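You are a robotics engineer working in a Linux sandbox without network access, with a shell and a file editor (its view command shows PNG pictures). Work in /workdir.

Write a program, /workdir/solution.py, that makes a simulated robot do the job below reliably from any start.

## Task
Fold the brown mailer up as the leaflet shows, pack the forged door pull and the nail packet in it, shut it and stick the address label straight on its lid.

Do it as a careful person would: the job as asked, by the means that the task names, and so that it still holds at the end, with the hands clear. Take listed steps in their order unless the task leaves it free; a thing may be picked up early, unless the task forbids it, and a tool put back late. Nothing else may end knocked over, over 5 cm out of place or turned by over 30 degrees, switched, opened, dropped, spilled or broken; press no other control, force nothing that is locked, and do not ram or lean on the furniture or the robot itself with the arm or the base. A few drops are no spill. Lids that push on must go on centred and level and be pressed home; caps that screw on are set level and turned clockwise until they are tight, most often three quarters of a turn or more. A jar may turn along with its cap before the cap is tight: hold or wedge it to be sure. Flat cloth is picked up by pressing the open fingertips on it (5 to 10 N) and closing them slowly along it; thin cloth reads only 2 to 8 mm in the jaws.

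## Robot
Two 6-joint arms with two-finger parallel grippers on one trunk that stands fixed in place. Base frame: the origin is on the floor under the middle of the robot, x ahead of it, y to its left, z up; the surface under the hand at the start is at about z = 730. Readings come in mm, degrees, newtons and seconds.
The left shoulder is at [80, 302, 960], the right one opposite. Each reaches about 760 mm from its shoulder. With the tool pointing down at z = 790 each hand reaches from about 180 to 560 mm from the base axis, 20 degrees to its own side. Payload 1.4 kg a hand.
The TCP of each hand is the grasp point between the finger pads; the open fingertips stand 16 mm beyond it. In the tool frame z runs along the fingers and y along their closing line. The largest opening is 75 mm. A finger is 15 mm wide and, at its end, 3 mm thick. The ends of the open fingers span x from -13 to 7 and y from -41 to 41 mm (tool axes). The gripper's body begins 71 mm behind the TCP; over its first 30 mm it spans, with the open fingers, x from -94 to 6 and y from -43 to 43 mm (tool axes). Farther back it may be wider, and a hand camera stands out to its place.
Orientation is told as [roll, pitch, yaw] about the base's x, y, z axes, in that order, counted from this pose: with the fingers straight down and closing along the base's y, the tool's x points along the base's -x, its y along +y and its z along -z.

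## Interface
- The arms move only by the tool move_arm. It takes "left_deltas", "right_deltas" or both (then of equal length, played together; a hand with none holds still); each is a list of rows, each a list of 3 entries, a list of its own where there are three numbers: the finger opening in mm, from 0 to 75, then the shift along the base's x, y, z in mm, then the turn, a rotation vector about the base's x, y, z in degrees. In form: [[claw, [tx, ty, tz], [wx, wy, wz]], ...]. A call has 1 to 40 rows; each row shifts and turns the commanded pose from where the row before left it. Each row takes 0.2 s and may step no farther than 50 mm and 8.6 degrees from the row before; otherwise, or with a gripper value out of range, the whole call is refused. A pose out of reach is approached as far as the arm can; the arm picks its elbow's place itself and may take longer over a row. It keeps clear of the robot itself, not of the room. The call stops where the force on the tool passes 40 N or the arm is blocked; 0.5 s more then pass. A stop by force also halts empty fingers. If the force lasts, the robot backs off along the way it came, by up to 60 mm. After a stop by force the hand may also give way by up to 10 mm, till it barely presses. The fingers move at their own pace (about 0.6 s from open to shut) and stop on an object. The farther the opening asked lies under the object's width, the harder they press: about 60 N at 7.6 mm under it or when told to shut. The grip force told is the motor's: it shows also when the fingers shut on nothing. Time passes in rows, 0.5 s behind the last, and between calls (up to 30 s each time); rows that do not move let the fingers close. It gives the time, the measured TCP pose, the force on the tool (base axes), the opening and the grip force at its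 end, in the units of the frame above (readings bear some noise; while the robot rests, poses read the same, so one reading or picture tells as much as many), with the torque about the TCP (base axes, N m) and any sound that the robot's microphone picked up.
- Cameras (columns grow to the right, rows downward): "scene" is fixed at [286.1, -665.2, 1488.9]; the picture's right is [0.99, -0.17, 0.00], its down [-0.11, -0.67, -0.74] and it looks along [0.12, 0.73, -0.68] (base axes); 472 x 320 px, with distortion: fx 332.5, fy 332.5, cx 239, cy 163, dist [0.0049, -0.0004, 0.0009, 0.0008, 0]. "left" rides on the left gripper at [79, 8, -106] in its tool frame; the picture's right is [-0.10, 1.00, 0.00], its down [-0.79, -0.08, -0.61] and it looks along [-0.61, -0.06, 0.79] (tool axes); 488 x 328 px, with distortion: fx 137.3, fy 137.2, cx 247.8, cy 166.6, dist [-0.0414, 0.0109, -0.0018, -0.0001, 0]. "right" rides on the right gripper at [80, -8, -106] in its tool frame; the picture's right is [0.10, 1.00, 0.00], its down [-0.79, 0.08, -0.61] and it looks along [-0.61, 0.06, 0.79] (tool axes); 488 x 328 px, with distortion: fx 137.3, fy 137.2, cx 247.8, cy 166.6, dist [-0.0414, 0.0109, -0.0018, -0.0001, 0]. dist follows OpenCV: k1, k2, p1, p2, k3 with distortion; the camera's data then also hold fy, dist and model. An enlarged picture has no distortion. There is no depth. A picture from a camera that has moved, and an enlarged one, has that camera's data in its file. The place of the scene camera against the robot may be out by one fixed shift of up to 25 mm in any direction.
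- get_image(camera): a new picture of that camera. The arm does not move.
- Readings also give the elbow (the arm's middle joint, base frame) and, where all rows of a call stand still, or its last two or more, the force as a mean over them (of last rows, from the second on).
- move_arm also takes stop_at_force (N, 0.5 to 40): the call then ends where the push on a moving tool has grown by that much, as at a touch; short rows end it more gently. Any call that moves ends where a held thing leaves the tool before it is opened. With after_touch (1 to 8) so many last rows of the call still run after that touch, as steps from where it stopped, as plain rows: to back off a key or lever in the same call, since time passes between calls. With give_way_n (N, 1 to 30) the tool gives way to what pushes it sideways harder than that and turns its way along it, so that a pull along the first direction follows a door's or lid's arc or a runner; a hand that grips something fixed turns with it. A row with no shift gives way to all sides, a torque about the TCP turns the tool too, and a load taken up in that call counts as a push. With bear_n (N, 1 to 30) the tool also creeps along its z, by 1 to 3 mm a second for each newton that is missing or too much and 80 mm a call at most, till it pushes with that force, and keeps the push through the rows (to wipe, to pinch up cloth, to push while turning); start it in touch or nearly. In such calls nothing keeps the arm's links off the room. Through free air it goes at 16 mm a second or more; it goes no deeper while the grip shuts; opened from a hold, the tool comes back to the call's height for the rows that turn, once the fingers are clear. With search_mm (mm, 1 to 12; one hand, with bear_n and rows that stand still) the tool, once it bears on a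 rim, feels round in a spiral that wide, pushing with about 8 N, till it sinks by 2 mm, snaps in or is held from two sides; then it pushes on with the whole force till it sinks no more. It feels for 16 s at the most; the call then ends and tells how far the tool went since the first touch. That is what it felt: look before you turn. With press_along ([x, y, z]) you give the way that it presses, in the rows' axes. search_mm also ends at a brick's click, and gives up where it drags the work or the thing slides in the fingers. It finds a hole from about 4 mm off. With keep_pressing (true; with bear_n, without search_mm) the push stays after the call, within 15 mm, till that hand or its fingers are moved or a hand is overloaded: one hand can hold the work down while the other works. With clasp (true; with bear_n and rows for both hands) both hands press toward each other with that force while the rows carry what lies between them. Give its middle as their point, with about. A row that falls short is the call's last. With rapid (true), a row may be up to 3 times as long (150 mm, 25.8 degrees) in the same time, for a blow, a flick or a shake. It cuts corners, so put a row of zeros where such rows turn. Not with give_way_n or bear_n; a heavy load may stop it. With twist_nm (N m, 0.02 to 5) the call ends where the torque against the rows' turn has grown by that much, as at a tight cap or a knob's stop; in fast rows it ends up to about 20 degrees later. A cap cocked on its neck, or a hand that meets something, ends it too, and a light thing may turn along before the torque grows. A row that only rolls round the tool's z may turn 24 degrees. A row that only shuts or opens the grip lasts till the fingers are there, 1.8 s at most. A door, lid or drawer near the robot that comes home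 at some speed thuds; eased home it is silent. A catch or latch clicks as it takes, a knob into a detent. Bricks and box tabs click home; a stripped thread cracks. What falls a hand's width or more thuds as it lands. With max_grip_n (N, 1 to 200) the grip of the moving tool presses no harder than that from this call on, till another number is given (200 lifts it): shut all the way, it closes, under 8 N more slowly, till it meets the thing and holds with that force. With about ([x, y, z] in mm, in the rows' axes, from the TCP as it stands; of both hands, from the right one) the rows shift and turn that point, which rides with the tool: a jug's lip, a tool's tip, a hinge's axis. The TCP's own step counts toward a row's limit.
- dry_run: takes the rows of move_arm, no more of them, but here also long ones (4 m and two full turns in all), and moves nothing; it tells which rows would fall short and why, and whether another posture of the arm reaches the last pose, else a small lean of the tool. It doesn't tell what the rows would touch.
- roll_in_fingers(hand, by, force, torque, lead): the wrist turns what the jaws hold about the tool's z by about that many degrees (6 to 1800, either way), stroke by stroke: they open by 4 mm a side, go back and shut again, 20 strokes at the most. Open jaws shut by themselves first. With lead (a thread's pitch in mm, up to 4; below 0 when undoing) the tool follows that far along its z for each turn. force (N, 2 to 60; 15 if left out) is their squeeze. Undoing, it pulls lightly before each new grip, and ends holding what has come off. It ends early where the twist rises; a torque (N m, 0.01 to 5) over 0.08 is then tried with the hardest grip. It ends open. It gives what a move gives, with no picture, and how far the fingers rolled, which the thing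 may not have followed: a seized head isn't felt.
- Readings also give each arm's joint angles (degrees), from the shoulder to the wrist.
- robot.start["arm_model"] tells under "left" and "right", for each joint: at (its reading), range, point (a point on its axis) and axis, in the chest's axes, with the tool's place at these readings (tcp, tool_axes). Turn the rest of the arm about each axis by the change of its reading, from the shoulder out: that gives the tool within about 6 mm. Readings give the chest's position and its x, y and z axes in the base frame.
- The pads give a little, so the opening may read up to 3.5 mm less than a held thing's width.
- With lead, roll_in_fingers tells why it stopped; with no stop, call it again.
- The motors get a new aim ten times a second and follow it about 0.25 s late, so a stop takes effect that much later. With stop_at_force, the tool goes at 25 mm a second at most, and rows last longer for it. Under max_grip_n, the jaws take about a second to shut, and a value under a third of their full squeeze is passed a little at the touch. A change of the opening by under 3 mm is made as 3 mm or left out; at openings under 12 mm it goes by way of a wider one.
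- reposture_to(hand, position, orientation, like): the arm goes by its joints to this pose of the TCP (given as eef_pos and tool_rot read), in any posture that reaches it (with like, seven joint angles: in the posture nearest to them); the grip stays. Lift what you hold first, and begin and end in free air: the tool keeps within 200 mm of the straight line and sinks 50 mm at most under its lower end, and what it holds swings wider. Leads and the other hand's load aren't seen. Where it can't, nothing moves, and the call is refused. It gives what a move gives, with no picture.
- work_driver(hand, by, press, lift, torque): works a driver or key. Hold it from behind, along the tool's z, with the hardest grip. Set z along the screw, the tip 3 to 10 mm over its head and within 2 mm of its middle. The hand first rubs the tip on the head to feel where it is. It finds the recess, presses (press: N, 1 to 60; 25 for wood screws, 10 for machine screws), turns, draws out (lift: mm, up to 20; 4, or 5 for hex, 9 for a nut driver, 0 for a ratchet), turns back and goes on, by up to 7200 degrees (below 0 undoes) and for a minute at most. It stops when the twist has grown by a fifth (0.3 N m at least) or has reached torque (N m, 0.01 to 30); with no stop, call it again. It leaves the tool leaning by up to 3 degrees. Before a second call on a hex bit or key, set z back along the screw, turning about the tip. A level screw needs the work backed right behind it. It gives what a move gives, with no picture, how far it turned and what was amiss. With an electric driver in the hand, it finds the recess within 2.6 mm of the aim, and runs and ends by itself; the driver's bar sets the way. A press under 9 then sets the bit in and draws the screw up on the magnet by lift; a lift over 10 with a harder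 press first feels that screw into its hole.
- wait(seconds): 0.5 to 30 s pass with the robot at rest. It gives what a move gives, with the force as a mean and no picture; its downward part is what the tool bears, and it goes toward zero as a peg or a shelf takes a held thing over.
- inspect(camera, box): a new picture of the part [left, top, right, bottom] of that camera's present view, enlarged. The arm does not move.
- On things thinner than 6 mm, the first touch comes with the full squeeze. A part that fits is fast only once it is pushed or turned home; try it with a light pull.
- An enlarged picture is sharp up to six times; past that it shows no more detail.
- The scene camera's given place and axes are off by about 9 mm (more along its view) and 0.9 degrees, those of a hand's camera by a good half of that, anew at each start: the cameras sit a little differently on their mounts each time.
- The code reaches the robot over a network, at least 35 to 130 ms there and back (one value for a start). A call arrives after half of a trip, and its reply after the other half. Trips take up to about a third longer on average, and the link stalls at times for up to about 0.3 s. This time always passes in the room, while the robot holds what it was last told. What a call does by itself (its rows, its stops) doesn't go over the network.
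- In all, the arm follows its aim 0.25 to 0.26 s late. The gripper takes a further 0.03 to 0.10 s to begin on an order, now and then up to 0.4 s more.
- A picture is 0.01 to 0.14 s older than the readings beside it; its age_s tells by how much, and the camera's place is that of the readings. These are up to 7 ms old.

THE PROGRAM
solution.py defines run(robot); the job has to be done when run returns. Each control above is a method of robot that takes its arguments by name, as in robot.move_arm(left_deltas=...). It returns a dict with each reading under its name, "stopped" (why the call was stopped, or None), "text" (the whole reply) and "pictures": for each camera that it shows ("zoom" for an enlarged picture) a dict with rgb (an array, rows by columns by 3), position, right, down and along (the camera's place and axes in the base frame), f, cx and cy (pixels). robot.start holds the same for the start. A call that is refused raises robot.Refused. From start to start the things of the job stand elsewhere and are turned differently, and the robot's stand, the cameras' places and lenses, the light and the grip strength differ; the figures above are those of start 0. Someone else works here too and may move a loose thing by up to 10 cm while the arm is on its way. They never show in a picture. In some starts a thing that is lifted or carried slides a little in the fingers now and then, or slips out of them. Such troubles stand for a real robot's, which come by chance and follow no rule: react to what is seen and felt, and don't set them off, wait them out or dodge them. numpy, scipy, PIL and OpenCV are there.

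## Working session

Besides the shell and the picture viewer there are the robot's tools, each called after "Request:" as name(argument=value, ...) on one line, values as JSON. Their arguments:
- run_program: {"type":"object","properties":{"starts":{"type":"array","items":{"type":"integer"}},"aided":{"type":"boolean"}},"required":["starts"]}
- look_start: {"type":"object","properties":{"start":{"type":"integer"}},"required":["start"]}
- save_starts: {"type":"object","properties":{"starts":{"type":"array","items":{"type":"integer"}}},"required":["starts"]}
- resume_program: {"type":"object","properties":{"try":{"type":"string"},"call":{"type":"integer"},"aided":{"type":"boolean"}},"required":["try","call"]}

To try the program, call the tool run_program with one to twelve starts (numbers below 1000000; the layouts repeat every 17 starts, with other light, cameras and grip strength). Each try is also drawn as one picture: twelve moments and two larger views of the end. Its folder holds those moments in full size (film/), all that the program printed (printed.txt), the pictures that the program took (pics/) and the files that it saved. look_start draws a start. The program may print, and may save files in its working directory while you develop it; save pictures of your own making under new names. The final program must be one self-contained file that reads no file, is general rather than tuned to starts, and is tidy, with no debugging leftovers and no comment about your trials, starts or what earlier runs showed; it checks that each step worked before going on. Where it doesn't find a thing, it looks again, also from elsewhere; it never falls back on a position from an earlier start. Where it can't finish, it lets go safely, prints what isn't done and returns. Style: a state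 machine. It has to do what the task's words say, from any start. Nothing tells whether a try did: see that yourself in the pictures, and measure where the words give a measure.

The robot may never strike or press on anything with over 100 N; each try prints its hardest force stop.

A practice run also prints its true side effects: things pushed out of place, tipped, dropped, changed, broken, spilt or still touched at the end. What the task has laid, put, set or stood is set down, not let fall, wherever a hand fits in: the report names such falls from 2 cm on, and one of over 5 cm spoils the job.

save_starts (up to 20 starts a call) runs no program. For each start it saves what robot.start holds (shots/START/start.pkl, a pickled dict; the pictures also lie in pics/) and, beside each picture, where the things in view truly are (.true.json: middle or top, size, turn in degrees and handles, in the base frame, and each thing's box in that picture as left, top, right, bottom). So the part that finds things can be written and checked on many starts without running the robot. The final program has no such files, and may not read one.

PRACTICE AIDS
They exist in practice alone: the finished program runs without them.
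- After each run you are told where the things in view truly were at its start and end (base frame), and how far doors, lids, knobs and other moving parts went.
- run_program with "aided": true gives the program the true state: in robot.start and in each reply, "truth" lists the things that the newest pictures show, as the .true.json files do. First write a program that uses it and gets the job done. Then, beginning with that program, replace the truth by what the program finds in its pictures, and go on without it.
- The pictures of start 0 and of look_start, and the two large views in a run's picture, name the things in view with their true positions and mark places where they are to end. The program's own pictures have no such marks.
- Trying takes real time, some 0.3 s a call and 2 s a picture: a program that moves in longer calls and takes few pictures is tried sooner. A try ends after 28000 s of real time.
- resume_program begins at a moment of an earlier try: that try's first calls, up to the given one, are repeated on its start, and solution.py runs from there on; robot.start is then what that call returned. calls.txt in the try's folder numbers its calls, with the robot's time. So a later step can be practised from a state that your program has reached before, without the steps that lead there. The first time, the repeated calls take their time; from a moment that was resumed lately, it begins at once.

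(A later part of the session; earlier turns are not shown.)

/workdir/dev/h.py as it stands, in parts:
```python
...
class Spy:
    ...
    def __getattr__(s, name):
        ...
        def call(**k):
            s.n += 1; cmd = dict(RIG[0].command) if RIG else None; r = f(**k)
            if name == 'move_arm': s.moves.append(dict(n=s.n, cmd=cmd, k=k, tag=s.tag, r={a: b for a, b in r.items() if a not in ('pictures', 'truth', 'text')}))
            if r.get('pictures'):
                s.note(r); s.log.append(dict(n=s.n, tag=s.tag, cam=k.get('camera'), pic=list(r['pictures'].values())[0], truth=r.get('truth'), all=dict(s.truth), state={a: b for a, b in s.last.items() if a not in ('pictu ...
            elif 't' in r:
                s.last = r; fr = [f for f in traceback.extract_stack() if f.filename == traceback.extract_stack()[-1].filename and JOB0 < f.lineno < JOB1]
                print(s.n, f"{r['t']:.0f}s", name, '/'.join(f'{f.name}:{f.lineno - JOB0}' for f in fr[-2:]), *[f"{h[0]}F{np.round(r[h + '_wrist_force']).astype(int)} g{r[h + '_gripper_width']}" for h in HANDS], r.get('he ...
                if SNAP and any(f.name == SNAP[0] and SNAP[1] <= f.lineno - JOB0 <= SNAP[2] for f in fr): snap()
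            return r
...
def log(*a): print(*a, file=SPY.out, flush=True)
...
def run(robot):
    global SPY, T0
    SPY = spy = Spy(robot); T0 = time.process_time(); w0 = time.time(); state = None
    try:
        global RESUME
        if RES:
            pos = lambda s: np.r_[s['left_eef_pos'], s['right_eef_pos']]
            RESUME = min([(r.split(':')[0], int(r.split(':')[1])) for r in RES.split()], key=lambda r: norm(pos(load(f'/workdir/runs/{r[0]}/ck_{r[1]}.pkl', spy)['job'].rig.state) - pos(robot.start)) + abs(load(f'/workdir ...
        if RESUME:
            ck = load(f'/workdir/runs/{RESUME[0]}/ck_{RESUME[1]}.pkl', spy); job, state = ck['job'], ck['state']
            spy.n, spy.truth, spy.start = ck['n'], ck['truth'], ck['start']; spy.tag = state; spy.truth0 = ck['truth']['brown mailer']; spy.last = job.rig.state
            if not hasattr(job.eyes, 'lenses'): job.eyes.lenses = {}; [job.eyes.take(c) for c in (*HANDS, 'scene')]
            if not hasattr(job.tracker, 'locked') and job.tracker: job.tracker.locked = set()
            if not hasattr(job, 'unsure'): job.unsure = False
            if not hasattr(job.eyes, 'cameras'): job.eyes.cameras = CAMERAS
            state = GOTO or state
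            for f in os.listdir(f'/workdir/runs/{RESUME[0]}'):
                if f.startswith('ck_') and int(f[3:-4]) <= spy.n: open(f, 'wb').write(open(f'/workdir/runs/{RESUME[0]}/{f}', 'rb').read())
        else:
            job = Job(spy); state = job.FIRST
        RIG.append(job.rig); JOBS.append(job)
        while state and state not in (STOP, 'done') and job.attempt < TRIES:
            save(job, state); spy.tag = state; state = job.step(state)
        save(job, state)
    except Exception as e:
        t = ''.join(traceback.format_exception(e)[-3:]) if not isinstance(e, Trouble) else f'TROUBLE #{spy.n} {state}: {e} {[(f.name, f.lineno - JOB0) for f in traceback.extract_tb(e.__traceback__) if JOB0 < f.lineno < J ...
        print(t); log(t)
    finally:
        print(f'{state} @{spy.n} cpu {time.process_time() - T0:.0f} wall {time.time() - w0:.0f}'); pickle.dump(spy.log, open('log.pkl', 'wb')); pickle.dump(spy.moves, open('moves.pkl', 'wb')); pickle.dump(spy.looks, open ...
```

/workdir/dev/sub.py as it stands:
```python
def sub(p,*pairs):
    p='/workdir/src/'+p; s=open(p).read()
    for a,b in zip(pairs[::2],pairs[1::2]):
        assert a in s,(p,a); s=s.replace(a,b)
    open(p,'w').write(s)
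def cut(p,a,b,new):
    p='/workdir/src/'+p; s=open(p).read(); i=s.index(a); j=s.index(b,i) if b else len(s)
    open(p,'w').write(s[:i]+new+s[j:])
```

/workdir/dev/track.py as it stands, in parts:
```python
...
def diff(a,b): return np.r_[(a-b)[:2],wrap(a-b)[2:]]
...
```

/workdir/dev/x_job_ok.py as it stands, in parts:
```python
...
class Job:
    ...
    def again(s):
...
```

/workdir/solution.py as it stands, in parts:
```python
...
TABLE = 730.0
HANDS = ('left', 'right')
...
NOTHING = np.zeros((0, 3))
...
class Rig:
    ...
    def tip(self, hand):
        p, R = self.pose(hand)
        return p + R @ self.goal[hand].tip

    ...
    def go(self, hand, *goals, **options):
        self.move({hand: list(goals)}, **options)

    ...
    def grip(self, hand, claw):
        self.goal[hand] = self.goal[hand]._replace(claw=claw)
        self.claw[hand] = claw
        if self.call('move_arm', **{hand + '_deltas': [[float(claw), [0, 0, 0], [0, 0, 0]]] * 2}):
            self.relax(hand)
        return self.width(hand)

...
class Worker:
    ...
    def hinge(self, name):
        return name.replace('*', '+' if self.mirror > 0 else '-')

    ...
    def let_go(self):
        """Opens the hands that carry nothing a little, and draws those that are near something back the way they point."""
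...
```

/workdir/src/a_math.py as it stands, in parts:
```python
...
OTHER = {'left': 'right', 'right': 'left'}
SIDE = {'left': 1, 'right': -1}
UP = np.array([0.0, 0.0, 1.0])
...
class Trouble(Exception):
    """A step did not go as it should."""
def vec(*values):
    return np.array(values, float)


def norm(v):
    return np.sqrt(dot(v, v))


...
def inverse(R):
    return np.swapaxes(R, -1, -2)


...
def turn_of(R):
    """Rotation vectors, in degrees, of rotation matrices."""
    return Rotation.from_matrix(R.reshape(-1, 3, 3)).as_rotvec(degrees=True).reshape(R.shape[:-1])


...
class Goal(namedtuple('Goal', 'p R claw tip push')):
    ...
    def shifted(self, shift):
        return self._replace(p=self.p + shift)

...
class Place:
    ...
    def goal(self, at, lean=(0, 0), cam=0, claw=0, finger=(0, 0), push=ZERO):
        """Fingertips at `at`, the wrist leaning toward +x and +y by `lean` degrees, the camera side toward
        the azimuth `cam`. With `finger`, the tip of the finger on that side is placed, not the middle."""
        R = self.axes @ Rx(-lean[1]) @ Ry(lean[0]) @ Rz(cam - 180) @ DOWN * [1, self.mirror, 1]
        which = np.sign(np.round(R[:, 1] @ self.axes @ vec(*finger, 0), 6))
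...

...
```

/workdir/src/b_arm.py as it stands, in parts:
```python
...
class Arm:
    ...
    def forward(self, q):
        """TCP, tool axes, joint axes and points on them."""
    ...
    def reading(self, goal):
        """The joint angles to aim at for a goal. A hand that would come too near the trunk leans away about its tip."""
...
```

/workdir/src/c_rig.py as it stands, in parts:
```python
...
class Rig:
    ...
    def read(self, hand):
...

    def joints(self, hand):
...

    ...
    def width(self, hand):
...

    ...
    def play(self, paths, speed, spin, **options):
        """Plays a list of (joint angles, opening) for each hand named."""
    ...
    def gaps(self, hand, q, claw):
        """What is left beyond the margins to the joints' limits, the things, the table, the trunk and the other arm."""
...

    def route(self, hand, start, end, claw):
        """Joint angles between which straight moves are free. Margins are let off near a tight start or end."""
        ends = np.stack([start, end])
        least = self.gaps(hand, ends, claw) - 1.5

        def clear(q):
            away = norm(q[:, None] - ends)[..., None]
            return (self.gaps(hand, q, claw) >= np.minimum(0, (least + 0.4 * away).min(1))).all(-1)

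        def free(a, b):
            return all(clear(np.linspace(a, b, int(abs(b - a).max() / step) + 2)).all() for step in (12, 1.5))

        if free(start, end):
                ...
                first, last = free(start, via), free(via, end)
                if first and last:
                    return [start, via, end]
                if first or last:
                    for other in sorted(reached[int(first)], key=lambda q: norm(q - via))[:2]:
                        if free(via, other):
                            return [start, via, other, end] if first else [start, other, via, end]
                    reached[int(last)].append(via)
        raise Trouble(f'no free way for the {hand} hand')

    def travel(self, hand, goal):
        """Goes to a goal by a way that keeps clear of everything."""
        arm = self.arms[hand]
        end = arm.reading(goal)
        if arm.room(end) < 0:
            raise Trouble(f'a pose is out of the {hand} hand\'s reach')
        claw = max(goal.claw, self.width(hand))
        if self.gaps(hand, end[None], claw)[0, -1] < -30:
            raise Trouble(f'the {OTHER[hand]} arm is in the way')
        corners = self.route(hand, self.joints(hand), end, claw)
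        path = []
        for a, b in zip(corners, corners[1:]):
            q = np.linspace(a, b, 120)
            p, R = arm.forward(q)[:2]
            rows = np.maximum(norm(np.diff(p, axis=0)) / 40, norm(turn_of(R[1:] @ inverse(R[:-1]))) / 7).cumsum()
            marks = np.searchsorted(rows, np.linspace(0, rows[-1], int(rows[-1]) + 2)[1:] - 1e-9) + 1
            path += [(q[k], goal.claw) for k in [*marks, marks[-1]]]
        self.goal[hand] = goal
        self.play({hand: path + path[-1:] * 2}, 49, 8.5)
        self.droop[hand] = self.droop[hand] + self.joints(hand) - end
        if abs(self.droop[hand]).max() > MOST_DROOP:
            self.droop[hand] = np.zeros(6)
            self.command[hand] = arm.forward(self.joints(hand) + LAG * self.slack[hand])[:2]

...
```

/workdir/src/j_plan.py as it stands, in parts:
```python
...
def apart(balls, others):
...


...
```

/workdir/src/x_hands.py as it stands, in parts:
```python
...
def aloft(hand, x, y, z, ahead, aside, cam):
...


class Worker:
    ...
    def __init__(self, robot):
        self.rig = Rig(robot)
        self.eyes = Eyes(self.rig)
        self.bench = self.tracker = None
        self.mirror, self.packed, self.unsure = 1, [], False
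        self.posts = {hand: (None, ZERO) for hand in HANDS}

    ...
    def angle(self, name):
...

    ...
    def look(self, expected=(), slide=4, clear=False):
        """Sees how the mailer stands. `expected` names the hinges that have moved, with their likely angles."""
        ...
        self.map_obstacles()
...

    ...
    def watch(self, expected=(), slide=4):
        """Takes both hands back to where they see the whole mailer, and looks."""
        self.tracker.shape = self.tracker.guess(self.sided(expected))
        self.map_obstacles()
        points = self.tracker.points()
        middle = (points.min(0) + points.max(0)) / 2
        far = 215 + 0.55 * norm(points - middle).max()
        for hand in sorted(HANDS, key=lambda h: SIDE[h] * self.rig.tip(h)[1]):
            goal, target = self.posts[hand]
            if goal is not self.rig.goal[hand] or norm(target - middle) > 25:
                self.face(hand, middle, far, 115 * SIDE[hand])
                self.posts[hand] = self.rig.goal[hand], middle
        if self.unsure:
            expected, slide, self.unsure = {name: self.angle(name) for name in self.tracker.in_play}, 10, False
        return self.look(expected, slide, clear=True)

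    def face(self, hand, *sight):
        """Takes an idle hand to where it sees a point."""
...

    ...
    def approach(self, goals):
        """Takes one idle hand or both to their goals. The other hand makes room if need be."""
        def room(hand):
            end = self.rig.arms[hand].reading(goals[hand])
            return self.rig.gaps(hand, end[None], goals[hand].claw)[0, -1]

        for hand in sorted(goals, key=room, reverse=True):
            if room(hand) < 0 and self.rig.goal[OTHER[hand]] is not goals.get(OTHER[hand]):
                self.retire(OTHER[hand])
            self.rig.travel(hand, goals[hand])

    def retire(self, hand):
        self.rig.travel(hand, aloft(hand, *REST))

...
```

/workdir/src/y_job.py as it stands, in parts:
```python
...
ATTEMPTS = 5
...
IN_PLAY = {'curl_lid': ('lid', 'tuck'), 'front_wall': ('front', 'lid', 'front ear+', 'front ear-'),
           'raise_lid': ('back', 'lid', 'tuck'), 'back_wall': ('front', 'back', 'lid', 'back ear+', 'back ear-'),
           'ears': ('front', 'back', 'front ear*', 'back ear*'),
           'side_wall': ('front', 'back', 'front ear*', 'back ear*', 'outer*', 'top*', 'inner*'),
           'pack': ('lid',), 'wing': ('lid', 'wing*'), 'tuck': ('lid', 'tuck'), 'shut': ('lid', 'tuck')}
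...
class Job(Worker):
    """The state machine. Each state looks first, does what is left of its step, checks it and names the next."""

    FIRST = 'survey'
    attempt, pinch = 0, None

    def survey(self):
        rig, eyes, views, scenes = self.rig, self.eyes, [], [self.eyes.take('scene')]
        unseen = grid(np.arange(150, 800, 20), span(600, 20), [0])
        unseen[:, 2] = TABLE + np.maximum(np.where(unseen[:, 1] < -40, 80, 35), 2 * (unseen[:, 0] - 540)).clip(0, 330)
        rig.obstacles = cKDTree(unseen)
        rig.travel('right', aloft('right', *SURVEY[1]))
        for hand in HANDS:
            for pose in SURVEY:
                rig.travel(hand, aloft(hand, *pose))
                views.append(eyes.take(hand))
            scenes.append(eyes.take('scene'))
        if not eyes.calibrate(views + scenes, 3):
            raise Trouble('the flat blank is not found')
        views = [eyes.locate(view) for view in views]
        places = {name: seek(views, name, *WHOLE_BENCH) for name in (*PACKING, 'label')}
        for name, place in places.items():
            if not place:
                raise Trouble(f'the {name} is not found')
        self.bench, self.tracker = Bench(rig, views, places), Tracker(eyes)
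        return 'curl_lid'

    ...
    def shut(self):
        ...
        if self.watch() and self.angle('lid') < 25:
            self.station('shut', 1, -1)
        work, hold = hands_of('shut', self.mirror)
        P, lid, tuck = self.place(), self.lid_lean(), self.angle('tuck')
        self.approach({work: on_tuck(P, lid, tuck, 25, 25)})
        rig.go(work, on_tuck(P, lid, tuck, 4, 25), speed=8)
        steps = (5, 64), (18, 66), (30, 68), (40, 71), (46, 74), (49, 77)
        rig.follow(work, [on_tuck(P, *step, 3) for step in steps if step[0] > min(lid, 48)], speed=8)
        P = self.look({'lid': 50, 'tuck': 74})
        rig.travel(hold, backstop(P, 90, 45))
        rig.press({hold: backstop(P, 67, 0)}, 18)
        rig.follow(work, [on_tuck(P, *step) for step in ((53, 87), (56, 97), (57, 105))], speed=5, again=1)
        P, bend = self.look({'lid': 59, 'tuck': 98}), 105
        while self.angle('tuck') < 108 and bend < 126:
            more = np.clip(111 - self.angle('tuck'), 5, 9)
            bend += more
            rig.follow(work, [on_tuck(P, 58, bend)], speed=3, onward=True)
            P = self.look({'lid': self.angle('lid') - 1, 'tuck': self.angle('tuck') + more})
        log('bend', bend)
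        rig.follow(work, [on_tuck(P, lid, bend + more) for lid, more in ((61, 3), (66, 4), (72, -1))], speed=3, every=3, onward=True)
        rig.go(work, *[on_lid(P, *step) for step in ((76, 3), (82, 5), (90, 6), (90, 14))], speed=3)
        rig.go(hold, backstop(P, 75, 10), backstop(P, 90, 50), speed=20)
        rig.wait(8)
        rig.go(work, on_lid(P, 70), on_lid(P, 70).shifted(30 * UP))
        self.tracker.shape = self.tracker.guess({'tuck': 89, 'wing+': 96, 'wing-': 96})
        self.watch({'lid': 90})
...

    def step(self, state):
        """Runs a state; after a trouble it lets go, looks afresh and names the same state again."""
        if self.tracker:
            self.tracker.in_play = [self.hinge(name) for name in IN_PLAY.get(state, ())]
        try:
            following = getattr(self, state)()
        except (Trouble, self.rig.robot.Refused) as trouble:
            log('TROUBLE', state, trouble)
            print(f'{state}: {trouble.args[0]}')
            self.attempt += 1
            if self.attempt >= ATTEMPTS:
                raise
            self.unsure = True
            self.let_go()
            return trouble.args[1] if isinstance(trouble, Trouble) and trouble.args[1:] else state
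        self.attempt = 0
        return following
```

```bash
cd /workdir && cat src/b_arm.py; sed -n '/def take/,/def calibrate/p' src/g_eyes.py
```

```text
# ---------------------------------------------------------------- arms

JOINTS = [0, 1, 3, 4, 5, 6]
JOINT_STIFFNESS = vec(250, 300, 300, 30, 25, 9)     # of the motors, N m per radian
LAG = vec(0.07, 0.25, 0.2, 0.45, 0.55, 0.5)         # by which friction makes each joint trail, degrees
MOST_DROOP = 2.5                                    # a joint that rests farther off has been given another aim
FLEX = vec(0.05, 0.05, 0.15, 0.35, 0.35, 0.35)      # behind the encoders, degrees per N m
# An arm's errors: joint offsets, sag under its weight, play, and the shift and turn of its root and its camera.
OFFSET, SAG, PLAY, ROOT, MOUNT = (slice(first, first + 6) for first in range(0, 30, 6))
USUAL_ERRORS = np.r_[0, -1, 0.5, 0.2, -0.3, -0.3, 0, 0.08, 0.12, 0.36, 0.11, 0.1, 0, 0, 0, 0.08, 0.06, 0.7,
                     9, 0, -1, 0, -0.1, 0, np.zeros(6)]
ERROR_SPREAD = np.r_[0.9, 0.9, 0.9, 2.2, 2.2, 2.2, 0.01, 0.05, 0.1, 0.15, 0.15, 0.2, 0.01, 0.01, 0.01, 0.1, 0.1, 0.4,
                     7, 6, 3, 0.15, 0.15, 0.4, 5, 5, 5, 0.5, 0.5, 0.5]
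# Balls that cover the gripper: centre in the tool frame, radius, and the side to which they open.
GRIPPER = vec(*[(*ball, side) for side in (1, -1) for ball in (
    (1, 0, 12, 5), (-5, 0, -6, 12), (-15, 0, -28, 20), (-30, 0, -52, 24), (-70, 0, -56, 18))],
    *[(x, y, -84, 15, 0) for x in (-8, -44, -80) for y in (29, -29)],
    (-43, 0, -115, 32, 0), (35, 0, -125, 10, 0), (86, 0, -122, 19, 0))
RADII = np.r_[GRIPPER[:, 3], 34, 33, 50, 33, 26]


def in_bounds(points):
    """About how far points lie from the room that the robot keeps free round its trunk, and from the bench's ends."""
    x, y, z = np.moveaxis(points, -1, 0)
    return np.minimum(np.max([x - 165, abs(y) - 400, z - 960], 0), 665 - abs(y))


class Arm:
    """Kinematics of one arm, and the map between its readings and where it truly is. All of it takes batches."""

    def __init__(self, start, hand):
        model = start['arm_model'][hand]
        chest, origin = np.array(start['chest axes']).T, np.array(start['chest position'])
        self.q0 = np.array(model['at'])[JOINTS]
        self.range = np.array(model['range'])[JOINTS]
        self.points = np.array(model['point'])[JOINTS] @ chest.T + origin
        self.axes = unit(np.array(model['axis'])[JOINTS] @ chest.T)
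        self.p0 = chest @ model['tcp'] + origin
        self.R0 = turn(turn_of(chest @ np.array(model['tool_axes']).T))
        P, A = self.points, self.axes
        wrist = P[4] + A[4] * ((P[5] - P[4]) @ A[4])
        self.shoulder = P[0]
        self.lengths = norm((P[1] - P[0])[:2]), norm(P[2] - P[1]), norm(P[3] - P[2]), norm(wrist - P[3])
        self.wrist = self.R0.T @ (wrist - self.p0)
        self.zero = np.zeros(6)
        self.zero = self.q0 - self.solve(self.p0, self.R0)[0]
        self.errors = USUAL_ERRORS.copy()

    def forward(self, q):
        """TCP, tool axes, joint axes and points on them."""
        R, t, axes, points = np.broadcast_to(np.eye(3), (*q.shape[:-1], 3, 3)), ZERO, [], []
        for k, (axis, point) in enumerate(zip(self.axes, self.points)):
            axes.append(R @ axis)
            points.append(R @ point + t)
            R = R @ about(axis, q[..., k] - self.q0[k])
            t = points[-1] - R @ point
        return R @ self.p0 + t, R @ self.R0, np.stack(axes, -2), np.stack(points, -2)

    def solve(self, p, R):
        """Joint angles, and the room that is left to the nearest limit in about degrees."""
        r0, l1, l2, l3 = self.lengths
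        sense = np.sign(self.axes[0, 2])
        wrist = p + R @ self.wrist
        out = unit((wrist - self.shoulder) * [1, 1, 0])
        z = R[..., 2]
        side = np.arcsin(np.clip(dot(z, np.cross(UP, out)), -1, 1))
        pitch = np.arctan2(dot(z, out), z[..., 2]) % (2 * np.pi)
        s, c = np.sin(pitch)[..., None], np.cos(pitch)[..., None]
        across = s * UP - c * out
        reach = wrist - l3 * (s * out + c * UP) - vec(*self.shoulder[:2], self.points[1, 2]) - r0 * out
        length = np.minimum(norm(reach), l1 + l2 - 1e-6)
        bend = np.arccos(np.clip((length ** 2 - l1 ** 2 - l2 ** 2) / (2 * l1 * l2), -1, 1))
        lift = np.arctan2(dot(reach, out), reach[..., 2]) - np.arcsin(np.minimum(l2 * np.sin(bend) / length, 1))
        roll = np.arctan2(dot(R[..., 1], across), -dot(R[..., 0], across))
        q = self.zero + np.degrees(np.stack([sense * np.radians(azimuth(out)), lift, bend, pitch - lift - bend,
                                             -sense * side, sense * roll], -1))
        return q, np.minimum(self.room(q), 0.7 * (l1 + l2 - norm(reach)))

    def room(self, q):
        return np.minimum(q - self.range[:, 0], self.range[:, 1] - q).min(-1)

    def cover(self, q, claw):
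        """Centres of the balls that cover the gripper, the wrist and the forearm's end."""
        p, R, _, P = self.forward(q)
        wrist, knuckle = p + R @ self.wrist, P[..., 3, :]
        back = unit(P[..., 2, :] - knuckle)
        links = [wrist, wrist + 70 * unit(P[..., 4, :] - wrist), *[knuckle + k * back for k in (-9, 70, 130)]]
        gripper = GRIPPER[:, :3] + GRIPPER[:, 4:] * vec(0, claw / 2, 0)
        return np.concatenate([p[..., None, :] + gripper @ inverse(R), np.stack(links, -2)], -2)

    def torques(self, q, load=ZERO):
        """Joint torques from the arm's weight and from a load at the TCP."""
        p, R, A, P = self.forward(q)
        masses = [(1, 1.3, P[..., 1:3, :].mean(-2)), (2, 1.0, P[..., 2:4, :].mean(-2)), (3, 0.45, P[..., 4, :]),
                  (4, 0.4, P[..., 5, :]), (5, 0.6, p + R @ vec(-43, 0, -90))]
        weight = sum(dot(A, np.cross(centre[..., None, :] - P, -9.81e-3 * mass * UP)) * (np.arange(6) <= link)
                     for link, mass, centre in masses)
        return weight, dot(A, np.cross(p[..., None, :] - P, load / 1000))

    def bent(self, q, errors, load=ZERO):
        """The true joint angles at these readings."""
        weight, extra = self.torques(q, load)
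        return (q + errors[..., OFFSET] + errors[..., SAG] * weight + FLEX * extra
                + errors[..., PLAY] * np.tanh((weight + extra) / 0.03))

    def truly(self, q, errors, load=ZERO):
        """Where the tool truly is at these readings."""
        p, R = self.forward(self.bent(q, errors, load))[:2]
        swing, middle = turn(errors[..., ROOT][..., 3:]), vec(380, 0, TABLE)
        return apply(swing, p - middle) + middle + errors[..., ROOT][..., :3], swing @ R

    def aimed(self, goal):
        """The pose that is read when the tool truly is at a goal."""
        p, R = goal.tcp(), goal.R
        for _ in range(4):
            q, room = self.solve(p, R)
            if room < -15:
                raise Trouble('a pose is out of reach')
            got, axes = self.truly(q, self.errors)
            p, R = p + goal.tcp() - got, goal.R @ axes.T @ R
        return p, R

    def reading(self, goal):
        """The joint angles to aim at for a goal. A hand that would come too near the trunk leans away about its tip."""
        p, R = self.aimed(goal)
        balls = self.cover(self.solve(p, R)[0], goal.claw)
        lack = np.where(balls[:, 0] < 230, 4 + RADII - in_bounds(balls), 0)
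        if lack.max() > 0:
            away = np.cross(balls[lack.argmax()] - goal.p, (1, 0, 0))
            p, R = self.aimed(goal._replace(R=about(unit(away), min(12, np.degrees(lack.max() / norm(away)))) @ goal.R))
        q = self.solve(p, R)[0]
        _, _, A, P = self.forward(q)
        return q + np.degrees(dot(A, np.cross(p + R @ goal.tip - P, goal.push / 1000)) / JOINT_STIFFNESS)
    def take(self, camera, points=None):
        """A new view, enlarged on the points if any are given."""
        box = None if points is None else self.window(camera, points)
        if box:
            view = View(self.rig.robot.inspect(camera=camera, box=box)['pictures']['zoom'], camera, self.rig)
        else:
            view = View(self.rig.robot.get_image(camera=camera)['pictures'][camera], camera, self.rig)
            self.lenses.setdefault(camera, view)
        if camera in HANDS and norm(self.rig.force(camera)) > 12:
            view.load = self.rig.force(camera)
        return self.locate(view)

    def vantage(self, hand, target, far, side, high=55):
        """A free pose from which a hand's camera sees a point, from about this azimuth and elevation."""
        arm = self.rig.arms[hand]
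        options = grid(span(90, 15), span(24, 8), span(180, 20), (0.82, 1, 1.2))
        sight = Rz(side + options[:, 0]) @ Ry(90 - high - options[:, 1])
        R = sight @ Rz(options[:, 2]) @ DOWN @ Ry(14)
        p = target + far * options[:, 3:] * sight[..., 2] - R @ vec(80, 0, -106)
        q, room = arm.solve(p, R)
        cost = (norm(options[:, :2] / (30, 12)) + 5 * abs(options[:, 3] - 1) + norm(q - self.rig.joints(hand)) / 150
                + (20 - room).clip(0) / 8)
        order = np.nonzero(room > 10)[0][np.argsort(cost[room > 10])]
        for first in range(0, len(order), 200):
            some = order[first:first + 200]
            for k in some[self.rig.gaps(hand, q[some], 75).min(-1) > 3][:1]:
                return Goal(p[k], R[k], 75, ZERO, ZERO)
        raise Trouble(f'no place for the {hand} hand to look from')

    def on_blank(self, view):
        """A camera's pose in the blank's frame, and its slopes by the unknowns."""
        unknowns = self.unknowns + 0.01 * np.r_[np.zeros((1, len(USUAL))), np.eye(len(USUAL))]
        position, axes = self.camera_pose(view, unknowns)
        blank = unknowns[:, PART['blank']]
        back = Rz(-blank[:, 2])
        position, axes = apply(back, position - blank * [1, 1, 0]), back @ axes
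        return position[0], axes[0], np.c_[position[1:] - position[0], turn_of(axes[1:] @ axes[0].T)].T / 0.01

    def flat(self):
        return np.r_[self.unknowns[PART['blank']], np.zeros(len(AT) - 3)]

    def find_blank(self, views):
        """Searches the whole bench for the flat blank; gives the view that shows it best."""
        guess = shape_of(x=380, y=40)
        moves = grid(span(210, 14), span(240, 14), np.arange(-180, 180, 6))
        scores = [search([view], guess, moves, 14) for view in views]
        best = np.argmax([score.max() for score in scores])
        self.unknowns[PART['blank']] = guess[:3] + moves[scores[best].argmax()]
        return views[best]

    def sight(self, view, covariance):
        """Measures a camera's pose on the blank; gives it with its doubt, or None."""
        to_blank = np.kron(np.eye(2), Rz(-self.flat()[2]))
        slopes = to_blank.T @ self.on_blank(view)[2]
        loose = self.locate(view).doubt
        view.doubt = 4 * loose + slopes @ covariance @ slopes.T
        sweep = np.c_[np.eye(3), np.radians(np.cross(UP * (TABLE - view.position[2]), np.eye(3)))]
        reach = np.clip(6 + 1.6 * np.sqrt(np.trace(sweep @ view.doubt @ sweep.T)), 8, 45)
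        fit = Fit([view], self.flat(), np.zeros(len(AT)), reach)
        if fit.found.sum() < 25 or fit.share() < 0.5:
            return None
        nudge, evidence = fit.nudges[0], fit.evidence + np.diag([1e-4] * 3 + [1e-3] * 3)
        return (to_blank[:3, :3] @ (view.position + nudge[:3] - self.flat()[:3] * [1, 1, 0]),
                to_blank[:3, :3] @ turn(nudge[3:]) @ view.axes, to_blank @ (np.linalg.inv(evidence) + loose) @ to_blank.T)

    def adjust(self, sightings, mean, prior, rounds):
        """Sets the unknowns by the sightings and by what was known before; gives their covariance."""
        for step in range(rounds):
            information, pull = prior, prior @ (self.unknowns - mean)
            for view, (position, axes, doubt) in sightings.items():
                at, turned, slopes = self.on_blank(view)
                miss, weight = np.r_[at - position, turn_of(turned @ axes.T)], np.linalg.inv(doubt)
                self.discord[view] = miss @ weight @ miss
                weight /= np.sqrt(1 + self.discord[view] / 10) if step else 1
                information, pull = information + slopes.T @ weight @ slopes, pull + slopes.T @ weight @ miss
            self.unknowns = self.unknowns - np.linalg.solve(information, pull)
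        self.adopt(self.unknowns)
        return np.linalg.inv(information)

    def adopt(self, unknowns):
        self.unknowns = unknowns
        for hand in HANDS:
            self.rig.arms[hand].errors = unknowns[PART[hand]]

    def learn_wood(self, views, points):
        """Takes the commonest colour at these points as the wood's, for each camera."""
        self.wood = {camera: self.wood_colour([view for view in views if view.camera == camera], points) for camera in CAMERAS}
        for view in views:
            self.locate(view)

    def calibrate(self, views, least):
```

```bash
cd /workdir && cat > /tmp/e1.py <<'EOF'
exec(open('/workdir/dev/sub.py').read())
sub('y_job.py',
"P = self.look({'lid': 50, 'tuck': 74})", "P = self.look({'lid': 50, 'tuck': 74}, 8, clear=True)",
"""        P, bend = self.look({'lid': 59, 'tuck': 98}), 105
        while self.angle('tuck') < 108 and bend < 126:
            more = np.clip(111 - self.angle('tuck'), 5, 9)
""", """        P, bend, seen = self.look({'lid': 59, 'tuck': 98}, 8, clear=True), 105, 0
        while seen - 3 < self.angle('tuck') < 107 and bend < 122:
            seen = self.angle('tuck')
            more = np.clip(111 - seen, 5, 9)
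""",
"P = self.look({'lid': self.angle('lid') - 1, 'tuck': self.angle('tuck') + more})", "P = self.look({'lid': self.angle('lid') - 1, 'tuck': seen + more}, clear=True)",
"    attempt, pinch = 0, None\n", "    pinch = None\n",
"                rig.travel(hand, aloft(hand, *pose))\n", "                rig.travel(hand, aloft(hand, *pose).shifted(15 * self.attempt * UP))\n")
sub('x_hands.py',
"self.mirror, self.packed, self.unsure = 1, [], False", "self.mirror, self.packed, self.attempt, self.unsure = 1, [], 0, False",
"self.face(hand, middle, far, 115 * SIDE[hand])", "self.face(hand, middle, far, (115, 145, 85)[self.attempt % 3] * SIDE[hand])",
"""            if room(hand) < 0 and self.rig.goal[OTHER[hand]] is not goals.get(OTHER[hand]):
                self.retire(OTHER[hand])
            self.rig.travel(hand, goals[hand])
""", """            placed = self.rig.goal[OTHER[hand]] is goals.get(OTHER[hand])
            if placed or room(hand) > 0:
                with suppress(*[] if placed else [NoWay]):
                    self.rig.travel(hand, goals[hand])
                    continue
            self.retire(OTHER[hand])
            self.rig.travel(hand, goals[hand])
""")
cut('c_rig.py', "    def travel(self, hand, goal):", "        self.goal[hand] = goal\n        self.play({hand: path", '''    def rows_between(self, hand, corners):
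        """Joint angles along straight moves between these, about a row apart."""
        path = []
        for a, b in zip(corners, corners[1:]):
            q = np.linspace(a, b, 120)
            p, R = self.arms[hand].forward(q)[:2]
            rows = np.maximum(norm(np.diff(p, axis=0)) / 40, norm(turn_of(R[1:] @ inverse(R[:-1]))) / 7).cumsum()
            marks = np.searchsorted(rows, np.linspace(0, rows[-1], int(rows[-1]) + 2)[1:] - 1e-9) + 1
            path += [q[k] for k in [*marks, marks[-1]]]
        return path

    def allowed(self, hand, path, claw):
        """Whether the robot would let an arm go through these joint angles, past the other."""
        p, R = self.arms[hand].forward(np.array(path[::-1 - len(path) // 40][::-1]))[:2]
        p, R = np.r_[[self.command[hand][0]], p], np.r_[[self.command[hand][1]], R]
        rows = [[float(claw), d.tolist(), w.tolist()] for d, w in zip(np.diff(p, axis=0), turn_of(R[1:] @ inverse(R[:-1])))]
        try:
            return 'other arm' not in self.robot.dry_run(**{hand + '_deltas': rows})['text']
        except self.robot.Refused:
            return True

    def travel(self, hand, goal):
        """Goes to a goal by a way that keeps clear of everything."""
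        arm = self.arms[hand]
        end = arm.reading(goal)
        if arm.room(end) < 0:
            raise Trouble(f'a pose is out of the {hand} hand\\'s reach')
        claw = max(goal.claw, self.width(hand))
        if self.gaps(hand, end[None], claw)[0, -1] < -30:
            raise NoWay(f'the {OTHER[hand]} arm is in the way')
        for caution in (0, 20, 45):
            path = self.rows_between(hand, self.route(hand, self.joints(hand), end, claw, caution))
            if self.gaps(hand, np.array(path), claw)[:, -1].min() > 45 or self.allowed(hand, path, goal.claw):
                break
        else:
            raise NoWay(f'the {OTHER[hand]} arm is in the way')
''')
sub('c_rig.py',
"self.play({hand: path + path[-1:] * 2}, 49, 8.5)", "self.play({hand: [(q, goal.claw) for q in path + path[-1:] * 2]}, 49, 8.5)",
"    def route(self, hand, start, end, claw):\n", "    def route(self, hand, start, end, claw, caution):\n",
"""        least = self.gaps(hand, ends, claw) - 1.5
""", """        margins = vec(0, 0, 0, 0, 0, 0, caution)
        least = self.gaps(hand, ends, claw) - margins - 1.5
""",
"(self.gaps(hand, q, claw) >= np.minimum(0,", "(self.gaps(hand, q, claw) - margins >= np.minimum(0,",
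"raise Trouble(f'no free way for the {hand} hand')", "raise NoWay(f'no free way for the {hand} hand')")
EOF
python3 /tmp/e1.py; grep -n -A4 "class Trouble" src/a_math.py; cat dev/sub.py; grep -n "dry_run" -r dev/*.py | head; grep -rn "would fall short" runs/*/printed.txt | head -3 | cut -c1-600
```

```text
21:class Trouble(Exception):
22-    """A step did not go as it should."""
23-
24-
25-def vec(*values):
def sub(p,*pairs):
    p='/workdir/src/'+p; s=open(p).read()
    for a,b in zip(pairs[::2],pairs[1::2]):
        assert a in s,(p,a); s=s.replace(a,b)
    open(p,'w').write(s)
def cut(p,a,b,new):
    p='/workdir/src/'+p; s=open(p).read(); i=s.index(a); j=s.index(b,i) if b else len(s)
    open(p,'w').write(s[:i]+new+s[j:])
dev/e10.py:15:        try: r=b.robot.dry_run(**rows)
runs/003_start15/printed.txt:44:{'stopped': None, 'text': 'left hand would fall short: row 1 (row 1: joint 4 at its end (1 is at the shoulder); short by 281.0 mm and 0.0 degrees; no clear posture reaches the last pose from here)', 'left hand would fall short': 'row 1 (row 1: joint 4 at its end (1 is at the shoulder); short by 281.0 mm and 0.0 degrees; no clear posture reaches the last pose from here)', 'pictures': {}}
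```

```bash
cd /workdir && cat > /tmp/e2.py <<'EOF'
exec(open('/workdir/dev/sub.py').read())
sub('a_math.py', '''    """A step did not go as it should."""
''', '''    """A step did not go as it should. A second argument names the state to go back to."""


class NoWay(Trouble):
    """A hand has not set out, since its way is not free."""
''')
cut('x_hands.py', "            placed = self.rig.goal[OTHER[hand]] is", "    def retire(self, hand):", '''            idle = self.rig.goal[OTHER[hand]] is not goals.get(OTHER[hand])
            if idle and room(hand) < 0:
                self.retire(OTHER[hand])
            try:
                self.rig.travel(hand, goals[hand])
            except NoWay:
                if not idle:
                    raise
                self.retire(OTHER[hand])
                self.rig.travel(hand, goals[hand])

''')
sub('c_rig.py', """                break
        else:
            raise NoWay(f'the {OTHER[hand]} arm""", """                break
            log('guard', hand, caution)
        else:
            raise NoWay(f'the {OTHER[hand]} arm""")
open('/workdir/src/z_run.py','w').write('''

# ---------------------------------------------------------------- the program

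STEPS = {'folding the mailer up': 'pack', 'packing the nail packet and the door pull': 'wing',
         'shutting the mailer': 'take_label', 'sticking the label on': 'done'}


def run(robot):
    job, state, reached = Job(robot), Job.FIRST, set()
    try:
        while state != 'done':
            state = job.step(state)
            reached.add(state)
    except (Trouble, robot.Refused):
        job.give_up()
        print('not done:', '; '.join(step for step, following in STEPS.items() if following not in reached))
    else:
        print('done')
''')
EOF
python3 /tmp/e2.py; sed -i "s/elif 't' in r:/elif 'left_wrist_force' in r:/" dev/h.py; cat dev/mock.py | head -50; cat src/j_plan.py
```

```text
"""kinematic dry run of src on surveyed layouts: python3 dev/mock.py START..."""
exec(open('/workdir/dev/env.py').read())
import traceback, inspect as I
from multiprocessing import Pool
def log(*a): pass
class Refused(Exception): pass
def where(): return '/'.join(f'{f.name}:{f.lineno}' for f in [f for f in traceback.extract_stack() if '/src/x' in f.filename or '/src/y' in f.filename][-2:])
class Mock:
    Refused=Refused
    def __init__(s,n):
        s.start=start_of(n); s.A={h:Arm(s.start,h) for h in HANDS}; s.n=0; s.bad={}
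        s.P={h:(np.array(s.start[h+'_eef_pos']),Rotation.from_euler('xyz',s.start[h+'_tool_rot'],degrees=True).as_matrix()@DOWN) for h in s.A}
        s.r={k:v for k,v in s.start.items() if k!='arm_model'}; s.r['pictures']={}
    def move_arm(s,**k):
        s.r=dict(s.r); s.n+=1; H=[h for h in s.A if k.get(h+'_deltas')]; n=len(k[H[0]+'_deltas']); assert 1<=n<=40; w0=where()
        fr=[f.frame for f in I.stack(0) if f.function=='transfer']; wd=PACKING[fr[0].f_locals['name']].width if fr else 2
        for i in range(n):
            for h in H:
                c,d,w=k[h+'_deltas'][i]; assert 0<=c<=75 and np.linalg.norm(d)<=50.001 and np.linalg.norm(w)<=8.6,(c,d,w)
                s.P[h]=(s.P[h][0]+d,turn(w)@s.P[h][1]); s.r[h+'_gripper_width']=max(c,wd)
            if i%2 and i<n-1: continue
            S={h:s.A[h].solve(*s.P[h]) for h in s.A}; B={h:s.A[h].cover(S[h][0],s.r[h+'_gripper_width']) for h in s.A}
            v={'gap':apart(B['left'],B['right'])+10}
            for h in H:
                v['room '+h]=S[h][1]-1; v['body '+h]=(B[h][:,0]-RADII+1000*(B[h][:,2]>980)).min()-160
                a=s.job.rig.arms[h]; v['fixed '+h]=clearance(s.fixed,a.cover(a.bent(S[h][0],a.errors),s.r[h+'_gripper_width']),RADII)
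            for a,b in v.items():
                if b<0 and b<s.bad.get((w0,a),0): s.bad[w0,a]=round(b)
        for h in H:
            p,R=s.P[h]; s.r[h+'_eef_pos']=p.tolist(); s.r[h+'_tool_rot']=Rotation.from_matrix(R@DOWN).as_euler('xyz',degrees=True).tolist(); s.r[h+'_wrist_force']=[0,0,-0.9*s.job.rig.goal[h].push[2]]
        s.r['heard']='click'; s.r['t']+=.6+.2*n; return s.r
    def wait(s,seconds): s.n+=1; s.r['t']+=seconds; return s.r
def look(self,expected,slide=8):
    for k,v in expected.items(): self.shape[AT[k]]=v
    return []
Tracker.look=look; Eyes.take=lambda s,c,*a:None
def one(n):
    global seek
    m=Mock(n); job=m.job=Job(m); rig,eyes,V,T=surveyed(n); job.eyes.adopt(eyes.unknowns); W=pickle.load(open(f'/workdir/v/map{n}.pkl','rb'))[1]; t0=time.process_time()
    job.bench=Bench(job.rig,[v for v in V if v.camera!='scene'],{k:Place(*v) for k,v in W.items()}); job.tracker=Tracker(job.eyes); job.attempt=0; m.fixed=cKDTree(job.bench.fixed())
    seek=lambda views,name,*a,**k: job.bench.places[name]; state='curl_lid'; o=[]
    for f in ('drag','carry','transfer'):
        def wrapf(*a,f=f,g=getattr(job,f),**k): o.append(f[0].upper()); return g(*a,**k)
        setattr(job,f,wrapf)
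    try:
        while state!='done':
            o.append(' '+state[:2]); state=getattr(job,state)()
    except Trouble as e:
        tb=e.__traceback__
        while tb.tb_next: tb=tb.tb_next


# ---------------------------------------------------------------- where to work

# A stage's poses, the yaw that suits it, and the hand that works, with the place's mirror at 1.
Stage = namedtuple('Stage', 'poses yaw hand')
STAGES = {'walls': Stage(wall_poses, -180, 'left'), 'side': Stage(side_poses, -90, 'right'),
          'wing': Stage(wing_poses, -90, 'right'), 'tuck': Stage(tuck_poses, -90, 'right'),
          'shut': Stage(shut_poses, -90, 'right')}
# A way to take the label: the hand, the fingers' turn toward the label's long side, and their slope.
Pinch = namedtuple('Pinch', 'hand turn slope')


def hands_of(stage, mirror):
    hand = STAGES[stage].hand
    return (hand, OTHER[hand])[::mirror]


def carried(places, points):
    """Points given for the mailer at the origin, with the mailer at each of these places (x, y, yaw)."""
    return points @ inverse(Rz(places[..., 2])) + places[..., None, :] * [1, 1, 0]


def poses_at(places, goals):
    return (carried(places, np.array([goal.tcp() for goal in goals])),
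            Rz(places[:, None, 2]) @ np.array([goal.R for goal in goals]))


def posture(arm, p, R, claw=40):
    """The leeway that an arm has from its limits and from the trunk in these poses, and the balls that cover it."""
    q, room = arm.solve(p, R)
    read = 2 * q - arm.bent(q, arm.errors)
    balls = arm.cover(read, claw)
    trunk = (in_bounds(balls) - RADII).min(-1)
    return np.minimum(np.minimum(room, arm.room(read)) - 3, trunk / 2), arm.cover(q, claw)


def apart(balls, others):
    return (norm(balls[..., :, None, :] - others[..., None, :, :]) - RADII[:, None] - RADII).min((-1, -2))


def clearance(tree, points, radii=0):
    return (tree.query(points, distance_upper_bound=85)[0].clip(0, 85) - radii).min(-1)


def rim_of(shape):
    return placed(np.r_[0, 0, 0, shape[3:]], RIM_PANEL[::3], RIM[::3])


def assess(rig, stage, mirror, shape, places, trees):
    """The arms' least leeway through a stage at each place, and how far it all keeps from each tree's points."""
    pairs = STAGES[stage].poses(Place(ZERO, 0, mirror))
    leeways, balls = zip(*[posture(rig.arms[hand], *poses_at(places, goals))
                           for hand, goals in zip(hands_of(stage, mirror), zip(*pairs))])
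    rim = carried(places, rim_of(shape))
    return (np.min(leeways, (0, 2)), apart(*balls).min(1),
            [np.minimum(clearance(tree, rim), clearance(tree, np.concatenate(balls, 1), RADII).min(1)) for tree in trees])


class Bench:
    """What stands on the bench, and where there is room to work."""

    def __init__(self, rig, views, places):
        self.rig, self.places, self.edge = rig, places, near_edge(views)
        self.furniture = furniture(views, places['label'])

    def fixed(self):
        return np.r_[self.furniture, outline_of('label', self.places['label'])]

    def loose(self):
        return {name: outline_of(name, place) for name, place in self.places.items() if name != 'label'}

    def points(self, without=None):
        return np.concatenate([self.fixed(), *[points for name, points in self.loose().items() if name != without]])

    def stations(self, stage, mirror, shape):
        """Places for a stage, the present one first; the merit of each; and which loose things are in its way."""
        fixed, loose = cKDTree(self.fixed()), {name: cKDTree(points) for name, points in self.loose().items()}
        usual = vec(380, 40, STAGES[stage].yaw if mirror > 0 else 180 - STAGES[stage].yaw)

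        def rate(places):
            leeway, gap, (free, *others) = assess(self.rig, stage, mirror, shape, places, [fixed, *loose.values()])
            blocked = {name: room < 12 for name, room in zip(loose, others)}
            footing = carried(places, grid((-60, 60), (-54, 54), [0]))[..., 0].min(1) - self.edge + 5
            odd = np.hypot(norm((places - usual)[:, :2]) / 60, wrap(places - usual)[:, 2] / 12)
            far = np.hypot(norm((places - shape[:3])[:, :2]) / 150, wrap(places - shape[:3])[:, 2] / 45)
            merit = np.min([leeway, (free - 8) / 2, footing], 0).clip(None, 10) + gap.clip(None, 8) / 2 - odd - far
            if stage == 'shut':
                merit += np.max(list(self.labelling(places).values()), 0) - 8
            return places, merit - 3 * sum(blocked.values()), blocked

        places = usual + grid(np.arange(-80, 81, 20), np.arange(-180, 281, 20), span(48, 8))
        pairs = STAGES[stage].poses(Place(ZERO, 0, mirror))
        for hand, goals in zip(hands_of(stage, mirror), zip(*pairs)):
            places = places[self.rig.arms[hand].solve(*poses_at(places, goals))[1].min(1) > 2]
        places, merit, _ = rate(np.r_[[shape[:3]], places[clearance(fixed, carried(places, rim_of(shape))) > 8]])
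        nearby = places[np.argsort(-merit)[:3], None] + grid(span(7, 7), span(7, 7), span(3, 3))
        return rate(np.r_[places[:1], nearby.reshape(-1, 3)])

    def labelling(self, places):
        """How well each way of taking the label suits, with the shut box at each of these places."""
        label, fixed, merits = self.places['label'], cKDTree(self.fixed()), {}
        feeder = cKDTree(np.r_[self.furniture, label.world(grid(span(60, 6), np.arange(2, 120, 6), np.arange(0, 76, 6)))])
        for hand, arm in self.rig.arms.items():
            L, P = Place(label.xy, label.yaw, -SIDE[hand]), Place(ZERO, 0, -SIDE[hand])
            dabs = [dab(P, -38, 15), dab(P, 38, 2)]
            helper = posture(self.rig.arms[OTHER[hand]], *poses_at(places, dabs), 24)[0].min(1)
            for angle in range(25, 101, 10):
                pinches = [Pinch(hand, angle, slope) for slope in range(12, 40, 5)]
                goals = [label_pinch(L, pinch, *step) for pinch in pinches for step in ((36, 95), (30, 73), (0, 73), (8, 105))]
                leeway, balls = posture(arm, *poses_at(ZERO[None], goals), 26)
                reach = np.minimum(leeway, clearance(feeder, balls[..., 10:, :], RADII[10:]) + 5).reshape(-1, 4).min(1)
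                merit = reach.clip(None, 8) - np.arange(len(pinches)) ** 2 / 5 - abs(angle - 70) / 15
                pinch = pinches[merit.argmax()]
                lays = [label_lay(P, pinch, 70, back=20), label_lay(P, pinch, 6), label_lay(P, pinch, 10, out=45)]
                leeway, balls = posture(arm, *poses_at(places, lays), 10)
                room = np.minimum(np.minimum(leeway, clearance(fixed, balls, RADII)).min(1), helper)
                merits[pinch] = merit.max() + (room - 8).clip(None, 0)
        return merits

    def way(self, shape, end):
        """Two straight legs that take the mailer to a place, and the loose things that lie in their way."""
        start, rim = shape[:3], rim_of(shape)
        fixed, loose = cKDTree(self.fixed()), {name: cKDTree(points) for name, points in self.loose().items()}
        detours = grid(span(125, 25), span(175, 25), span(45, 15))
        vias = between(start, end).mean(0) + detours[np.argsort(norm(detours * (1, 1, 3)))]
        least = min(12, clearance(fixed, carried(np.stack([start, end]), rim)).min() - 3)
        vias = vias[(vias[:, 0] > max(self.edge + 40, 270)) & (clearance(fixed, carried(vias, rim)) > least)]
        ways = []
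        for via in [end, *vias[:150]]:
            legs = between(start, via), between(via, end)
            swept = carried(np.concatenate(legs), rim)
            if clearance(fixed, swept).min() > least:
                ways.append((legs, [name for name, tree in loose.items() if clearance(tree, swept[2:]).min() < 9]))
                if not ways[-1][1] or len(ways) > 25:
                    break
        if not ways:
            raise Trouble('no way to move the mailer')
        return min(ways, key=lambda way: len(way[1]))

    def parking(self, name, swept):
        """A place to the side for a loose thing, away from these points."""
        side = np.sign(self.places[name].xy[1])
        places = grid(np.arange(self.edge + 90, 520, 20), side * np.arange(380, 521, 20), [0])
        outline = carried(places, outline_of(name, Place(ZERO, 0))[::5])
        room = np.minimum(clearance(cKDTree(self.points(without=name)), outline), clearance(cKDTree(swept), outline))
        return Place(places[(room + abs(places[:, 1]) / 8 - abs(places[:, 0] - 360) / 30).argmax()], 0)


def between(start, end):
    """Places along the straight way from one to another."""
    step = np.r_[(end - start)[:2], wrap(end[2] - start[2])]
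    return start + np.linspace(0, 1, int(norm(step / (12, 12, 3))) + 2)[:, None] * step
```

```bash
cd /workdir && cat > /tmp/e3.py <<'EOF'
exec(open('/workdir/dev/sub.py').read())
cut('y_job.py', "    def step(self, state):", None, '''    def step(self, state):
        """Runs a state and gives the next. After a trouble it lets go, and as a rule gives the same state again."""
        if self.tracker:
            self.tracker.in_play = [self.hinge(name) for name in IN_PLAY.get(state, ())]
        try:
            following = getattr(self, state)()
        except (Trouble, ValueError, self.rig.robot.Refused) as trouble:
            log('TROUBLE', state, repr(trouble))
            print(f'{state}: {trouble.args[0]}')
            self.attempt, self.unsure = self.attempt + 1, True
            self.let_go()
            if self.attempt >= ATTEMPTS:
                return 'give_up'
            return trouble.args[1] if isinstance(trouble, Trouble) and trouble.args[1:] else state
        self.attempt = 0
        return following

    def give_up(self):
        """Sets down what a hand still carries, and takes both hands away."""
        rig = self.rig
        for hand in [h for h in HANDS if len(rig.cargo[h])]:
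            with suppress(Trouble):
                rig.go(hand, rig.goal[hand]._replace(p=vec(*rig.tip(hand)[:2], TABLE + 8)), speed=5, stop_at_force=12)
            rig.grip(hand, min(75, rig.width(hand) + 15))
            rig.cargo[hand] = NOTHING
        self.let_go()
        for hand in HANDS:
            with suppress(Trouble):
                self.retire(hand)
''')
open('/workdir/src/z_run.py','w').write('''

# ---------------------------------------------------------------- the program

# The parts of the job, each with the state that follows it.
PARTS = {'folding the mailer up': 'pack', 'packing the nail packet and the door pull': 'wing',
         'shutting the mailer': 'take_label', 'sticking the label on': 'done'}


def run(robot):
    job, states = Job(robot), [Job.FIRST]
    while states[-1] not in ('done', 'give_up'):
        states.append(job.step(states[-1]))
    if states[-1] == 'give_up':
        job.give_up()
        print('not done:', '; '.join(part for part, following in PARTS.items() if following not in states))
''')
EOF
python3 /tmp/e3.py; sed -i "s/while state and state not in (STOP, 'done')/while state and state not in (STOP, 'done', 'give_up')/" dev/h.py
cat > final <<'EOF'
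#!/bin/bash
# builds the final solution.py (no harness, no log lines)
cd /workdir; cat src/*.py | grep -v -E '^\s*(log|peek)\(' > solution.py; python3 -m pyflakes solution.py; python3 -c "import ast;ast.parse(open('solution.py').read())"; grep -n -E "SPY|log\(|peek" solution.py; wc -l solution.py
EOF
chmod +x final; ./final
sed -i "s/^    def wait(s,seconds): s.n+=1/    def dry_run(s,**k): return {'text':''}\n    def wait(s,seconds): s.n+=1/; s/^def look(self,expected,slide=8):/def look(self,expected,slide=8,clear=False):/" dev/mock.py; TRUTH=0 ./b; export OMP_NUM_THREADS=1; timeout 300 python3 dev/mock.py 13 2>&1 | tail -5 | cut -c1-400
```

```text
621:        red, green, blue = np.log(cv2.GaussianBlur(self.rgb.astype(np.float32), (0, 0), 0.8) + 2).transpose(2, 0, 1)
2306 solution.py
    for r in Pool(2).imap(one,[int(a) for a in sys.argv[1:]] or SURVEYED): print(r,flush=True)
             ~~~~~~~~~~~~^^^^^^^^^^^^^^^^^^^^^^^^^^^^^^^^^^^^^^^^^^^^^^^^
    raise value
AttributeError: 'NoneType' object has no attribute 'hide'
python3.13: No module named pyflakes
```

```bash
cd /workdir && cat > dev/lint.py <<'EOF'
import symtable, builtins, sys, ast, re
src=open(sys.argv[1]).read(); top=symtable.symtable(src,'s','exec'); G={s.get_name() for s in top.get_symbols() if s.is_assigned() or s.is_imported() or s.is_namespace()}
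used=set()
def walk(t):
    for s in t.get_symbols():
        n=s.get_name()
        if s.is_referenced() and (s.is_global() or t is top):
            used.add(n)
            if n not in G and not hasattr(builtins,n) and n not in('SPY',): print('undefined',n,'in',t.get_name())
        if t.get_type()=='function' and s.is_local() and s.is_assigned() and not s.is_referenced() and n!='_' and not any(n in c.get_identifiers() for c in t.get_children()) and len(sys.argv)>2: print('unused local',n,'in',t.get_name())
    for c in t.get_children(): walk(c)
walk(top)
if len(sys.argv)>2:
    print('unused globals',sorted(G-used))
    print('unused methods',[f.name for c in ast.parse(src).body if isinstance(c,ast.ClassDef) for f in c.body if isinstance(f,ast.FunctionDef) and len(re.findall(r'\b'+f.name+r'\b',src))<2])
    print('long lines',[(i+1,len(l)) for i,l in enumerate(src.split('\n')) if len(l)>124])
EOF
sed -i 's#python3 -m pyflakes solution.py 2>/dev/null | head#python3 dev/lint.py solution.py#' b; sed -i 's#python3 -m pyflakes solution.py#python3 dev/lint.py solution.py all#; s#"SPY|log\\(|peek"#"SPY|[^.]log\\(|peek"#' final; ./final; TRUTH=0 ./b
```

```text
unused local back in cover
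unused local i in play
unused local free in press
unused local count in __init__
unused local score in find
unused local band in find
unused local side in find
unused local k in find
unused local kernel in genexpr
unused local behind in furniture
unused local rim in assess
unused local L in labelling
unused local points in look
undefined suppress in let_go
unused local grips in carry
unused local origin in carry
unused local arm in carry
unused local height in carry
undefined suppress in give_up
unused globals ['EAR', 'run']
unused methods []
long lines [(983, 127), (1021, 127), (1029, 125), (1278, 129), (1415, 127), (1521, 126), (1531, 127), (1798, 141), (1938, 128), (1952, 129), (2171, 133)]
2306 solution.py
undefined suppress in let_go
undefined suppress in give_up
undefined T0 in save
undefined T0 in run
```

```bash
cd /workdir && sed -n 1,22p src/a_math.py; grep -n suppress src/*.py | head -3
```

```text
from collections import Counter, namedtuple
from copy import copy

import cv2
import numpy as np
from scipy import ndimage
from scipy.spatial import cKDTree
from scipy.spatial.transform import Rotation

TABLE = 730.0
HANDS = ('left', 'right')
CAMERAS = (*HANDS, 'scene')
OTHER = {'left': 'right', 'right': 'left'}
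SIDE = {'left': 1, 'right': -1}
UP = np.array([0.0, 0.0, 1.0])
DOWN = np.diag([-1.0, 1.0, -1.0])
ZERO = np.zeros(3)
NOTHING = np.zeros((0, 3))


class Trouble(Exception):
    """A step did not go as it should. A second argument names the state to go back to."""
src/x_hands.py:88:            with suppress(Trouble):
src/x_hands.py:91:            with suppress(Trouble):
src/y_job.py:433:            with suppress(Trouble):
```

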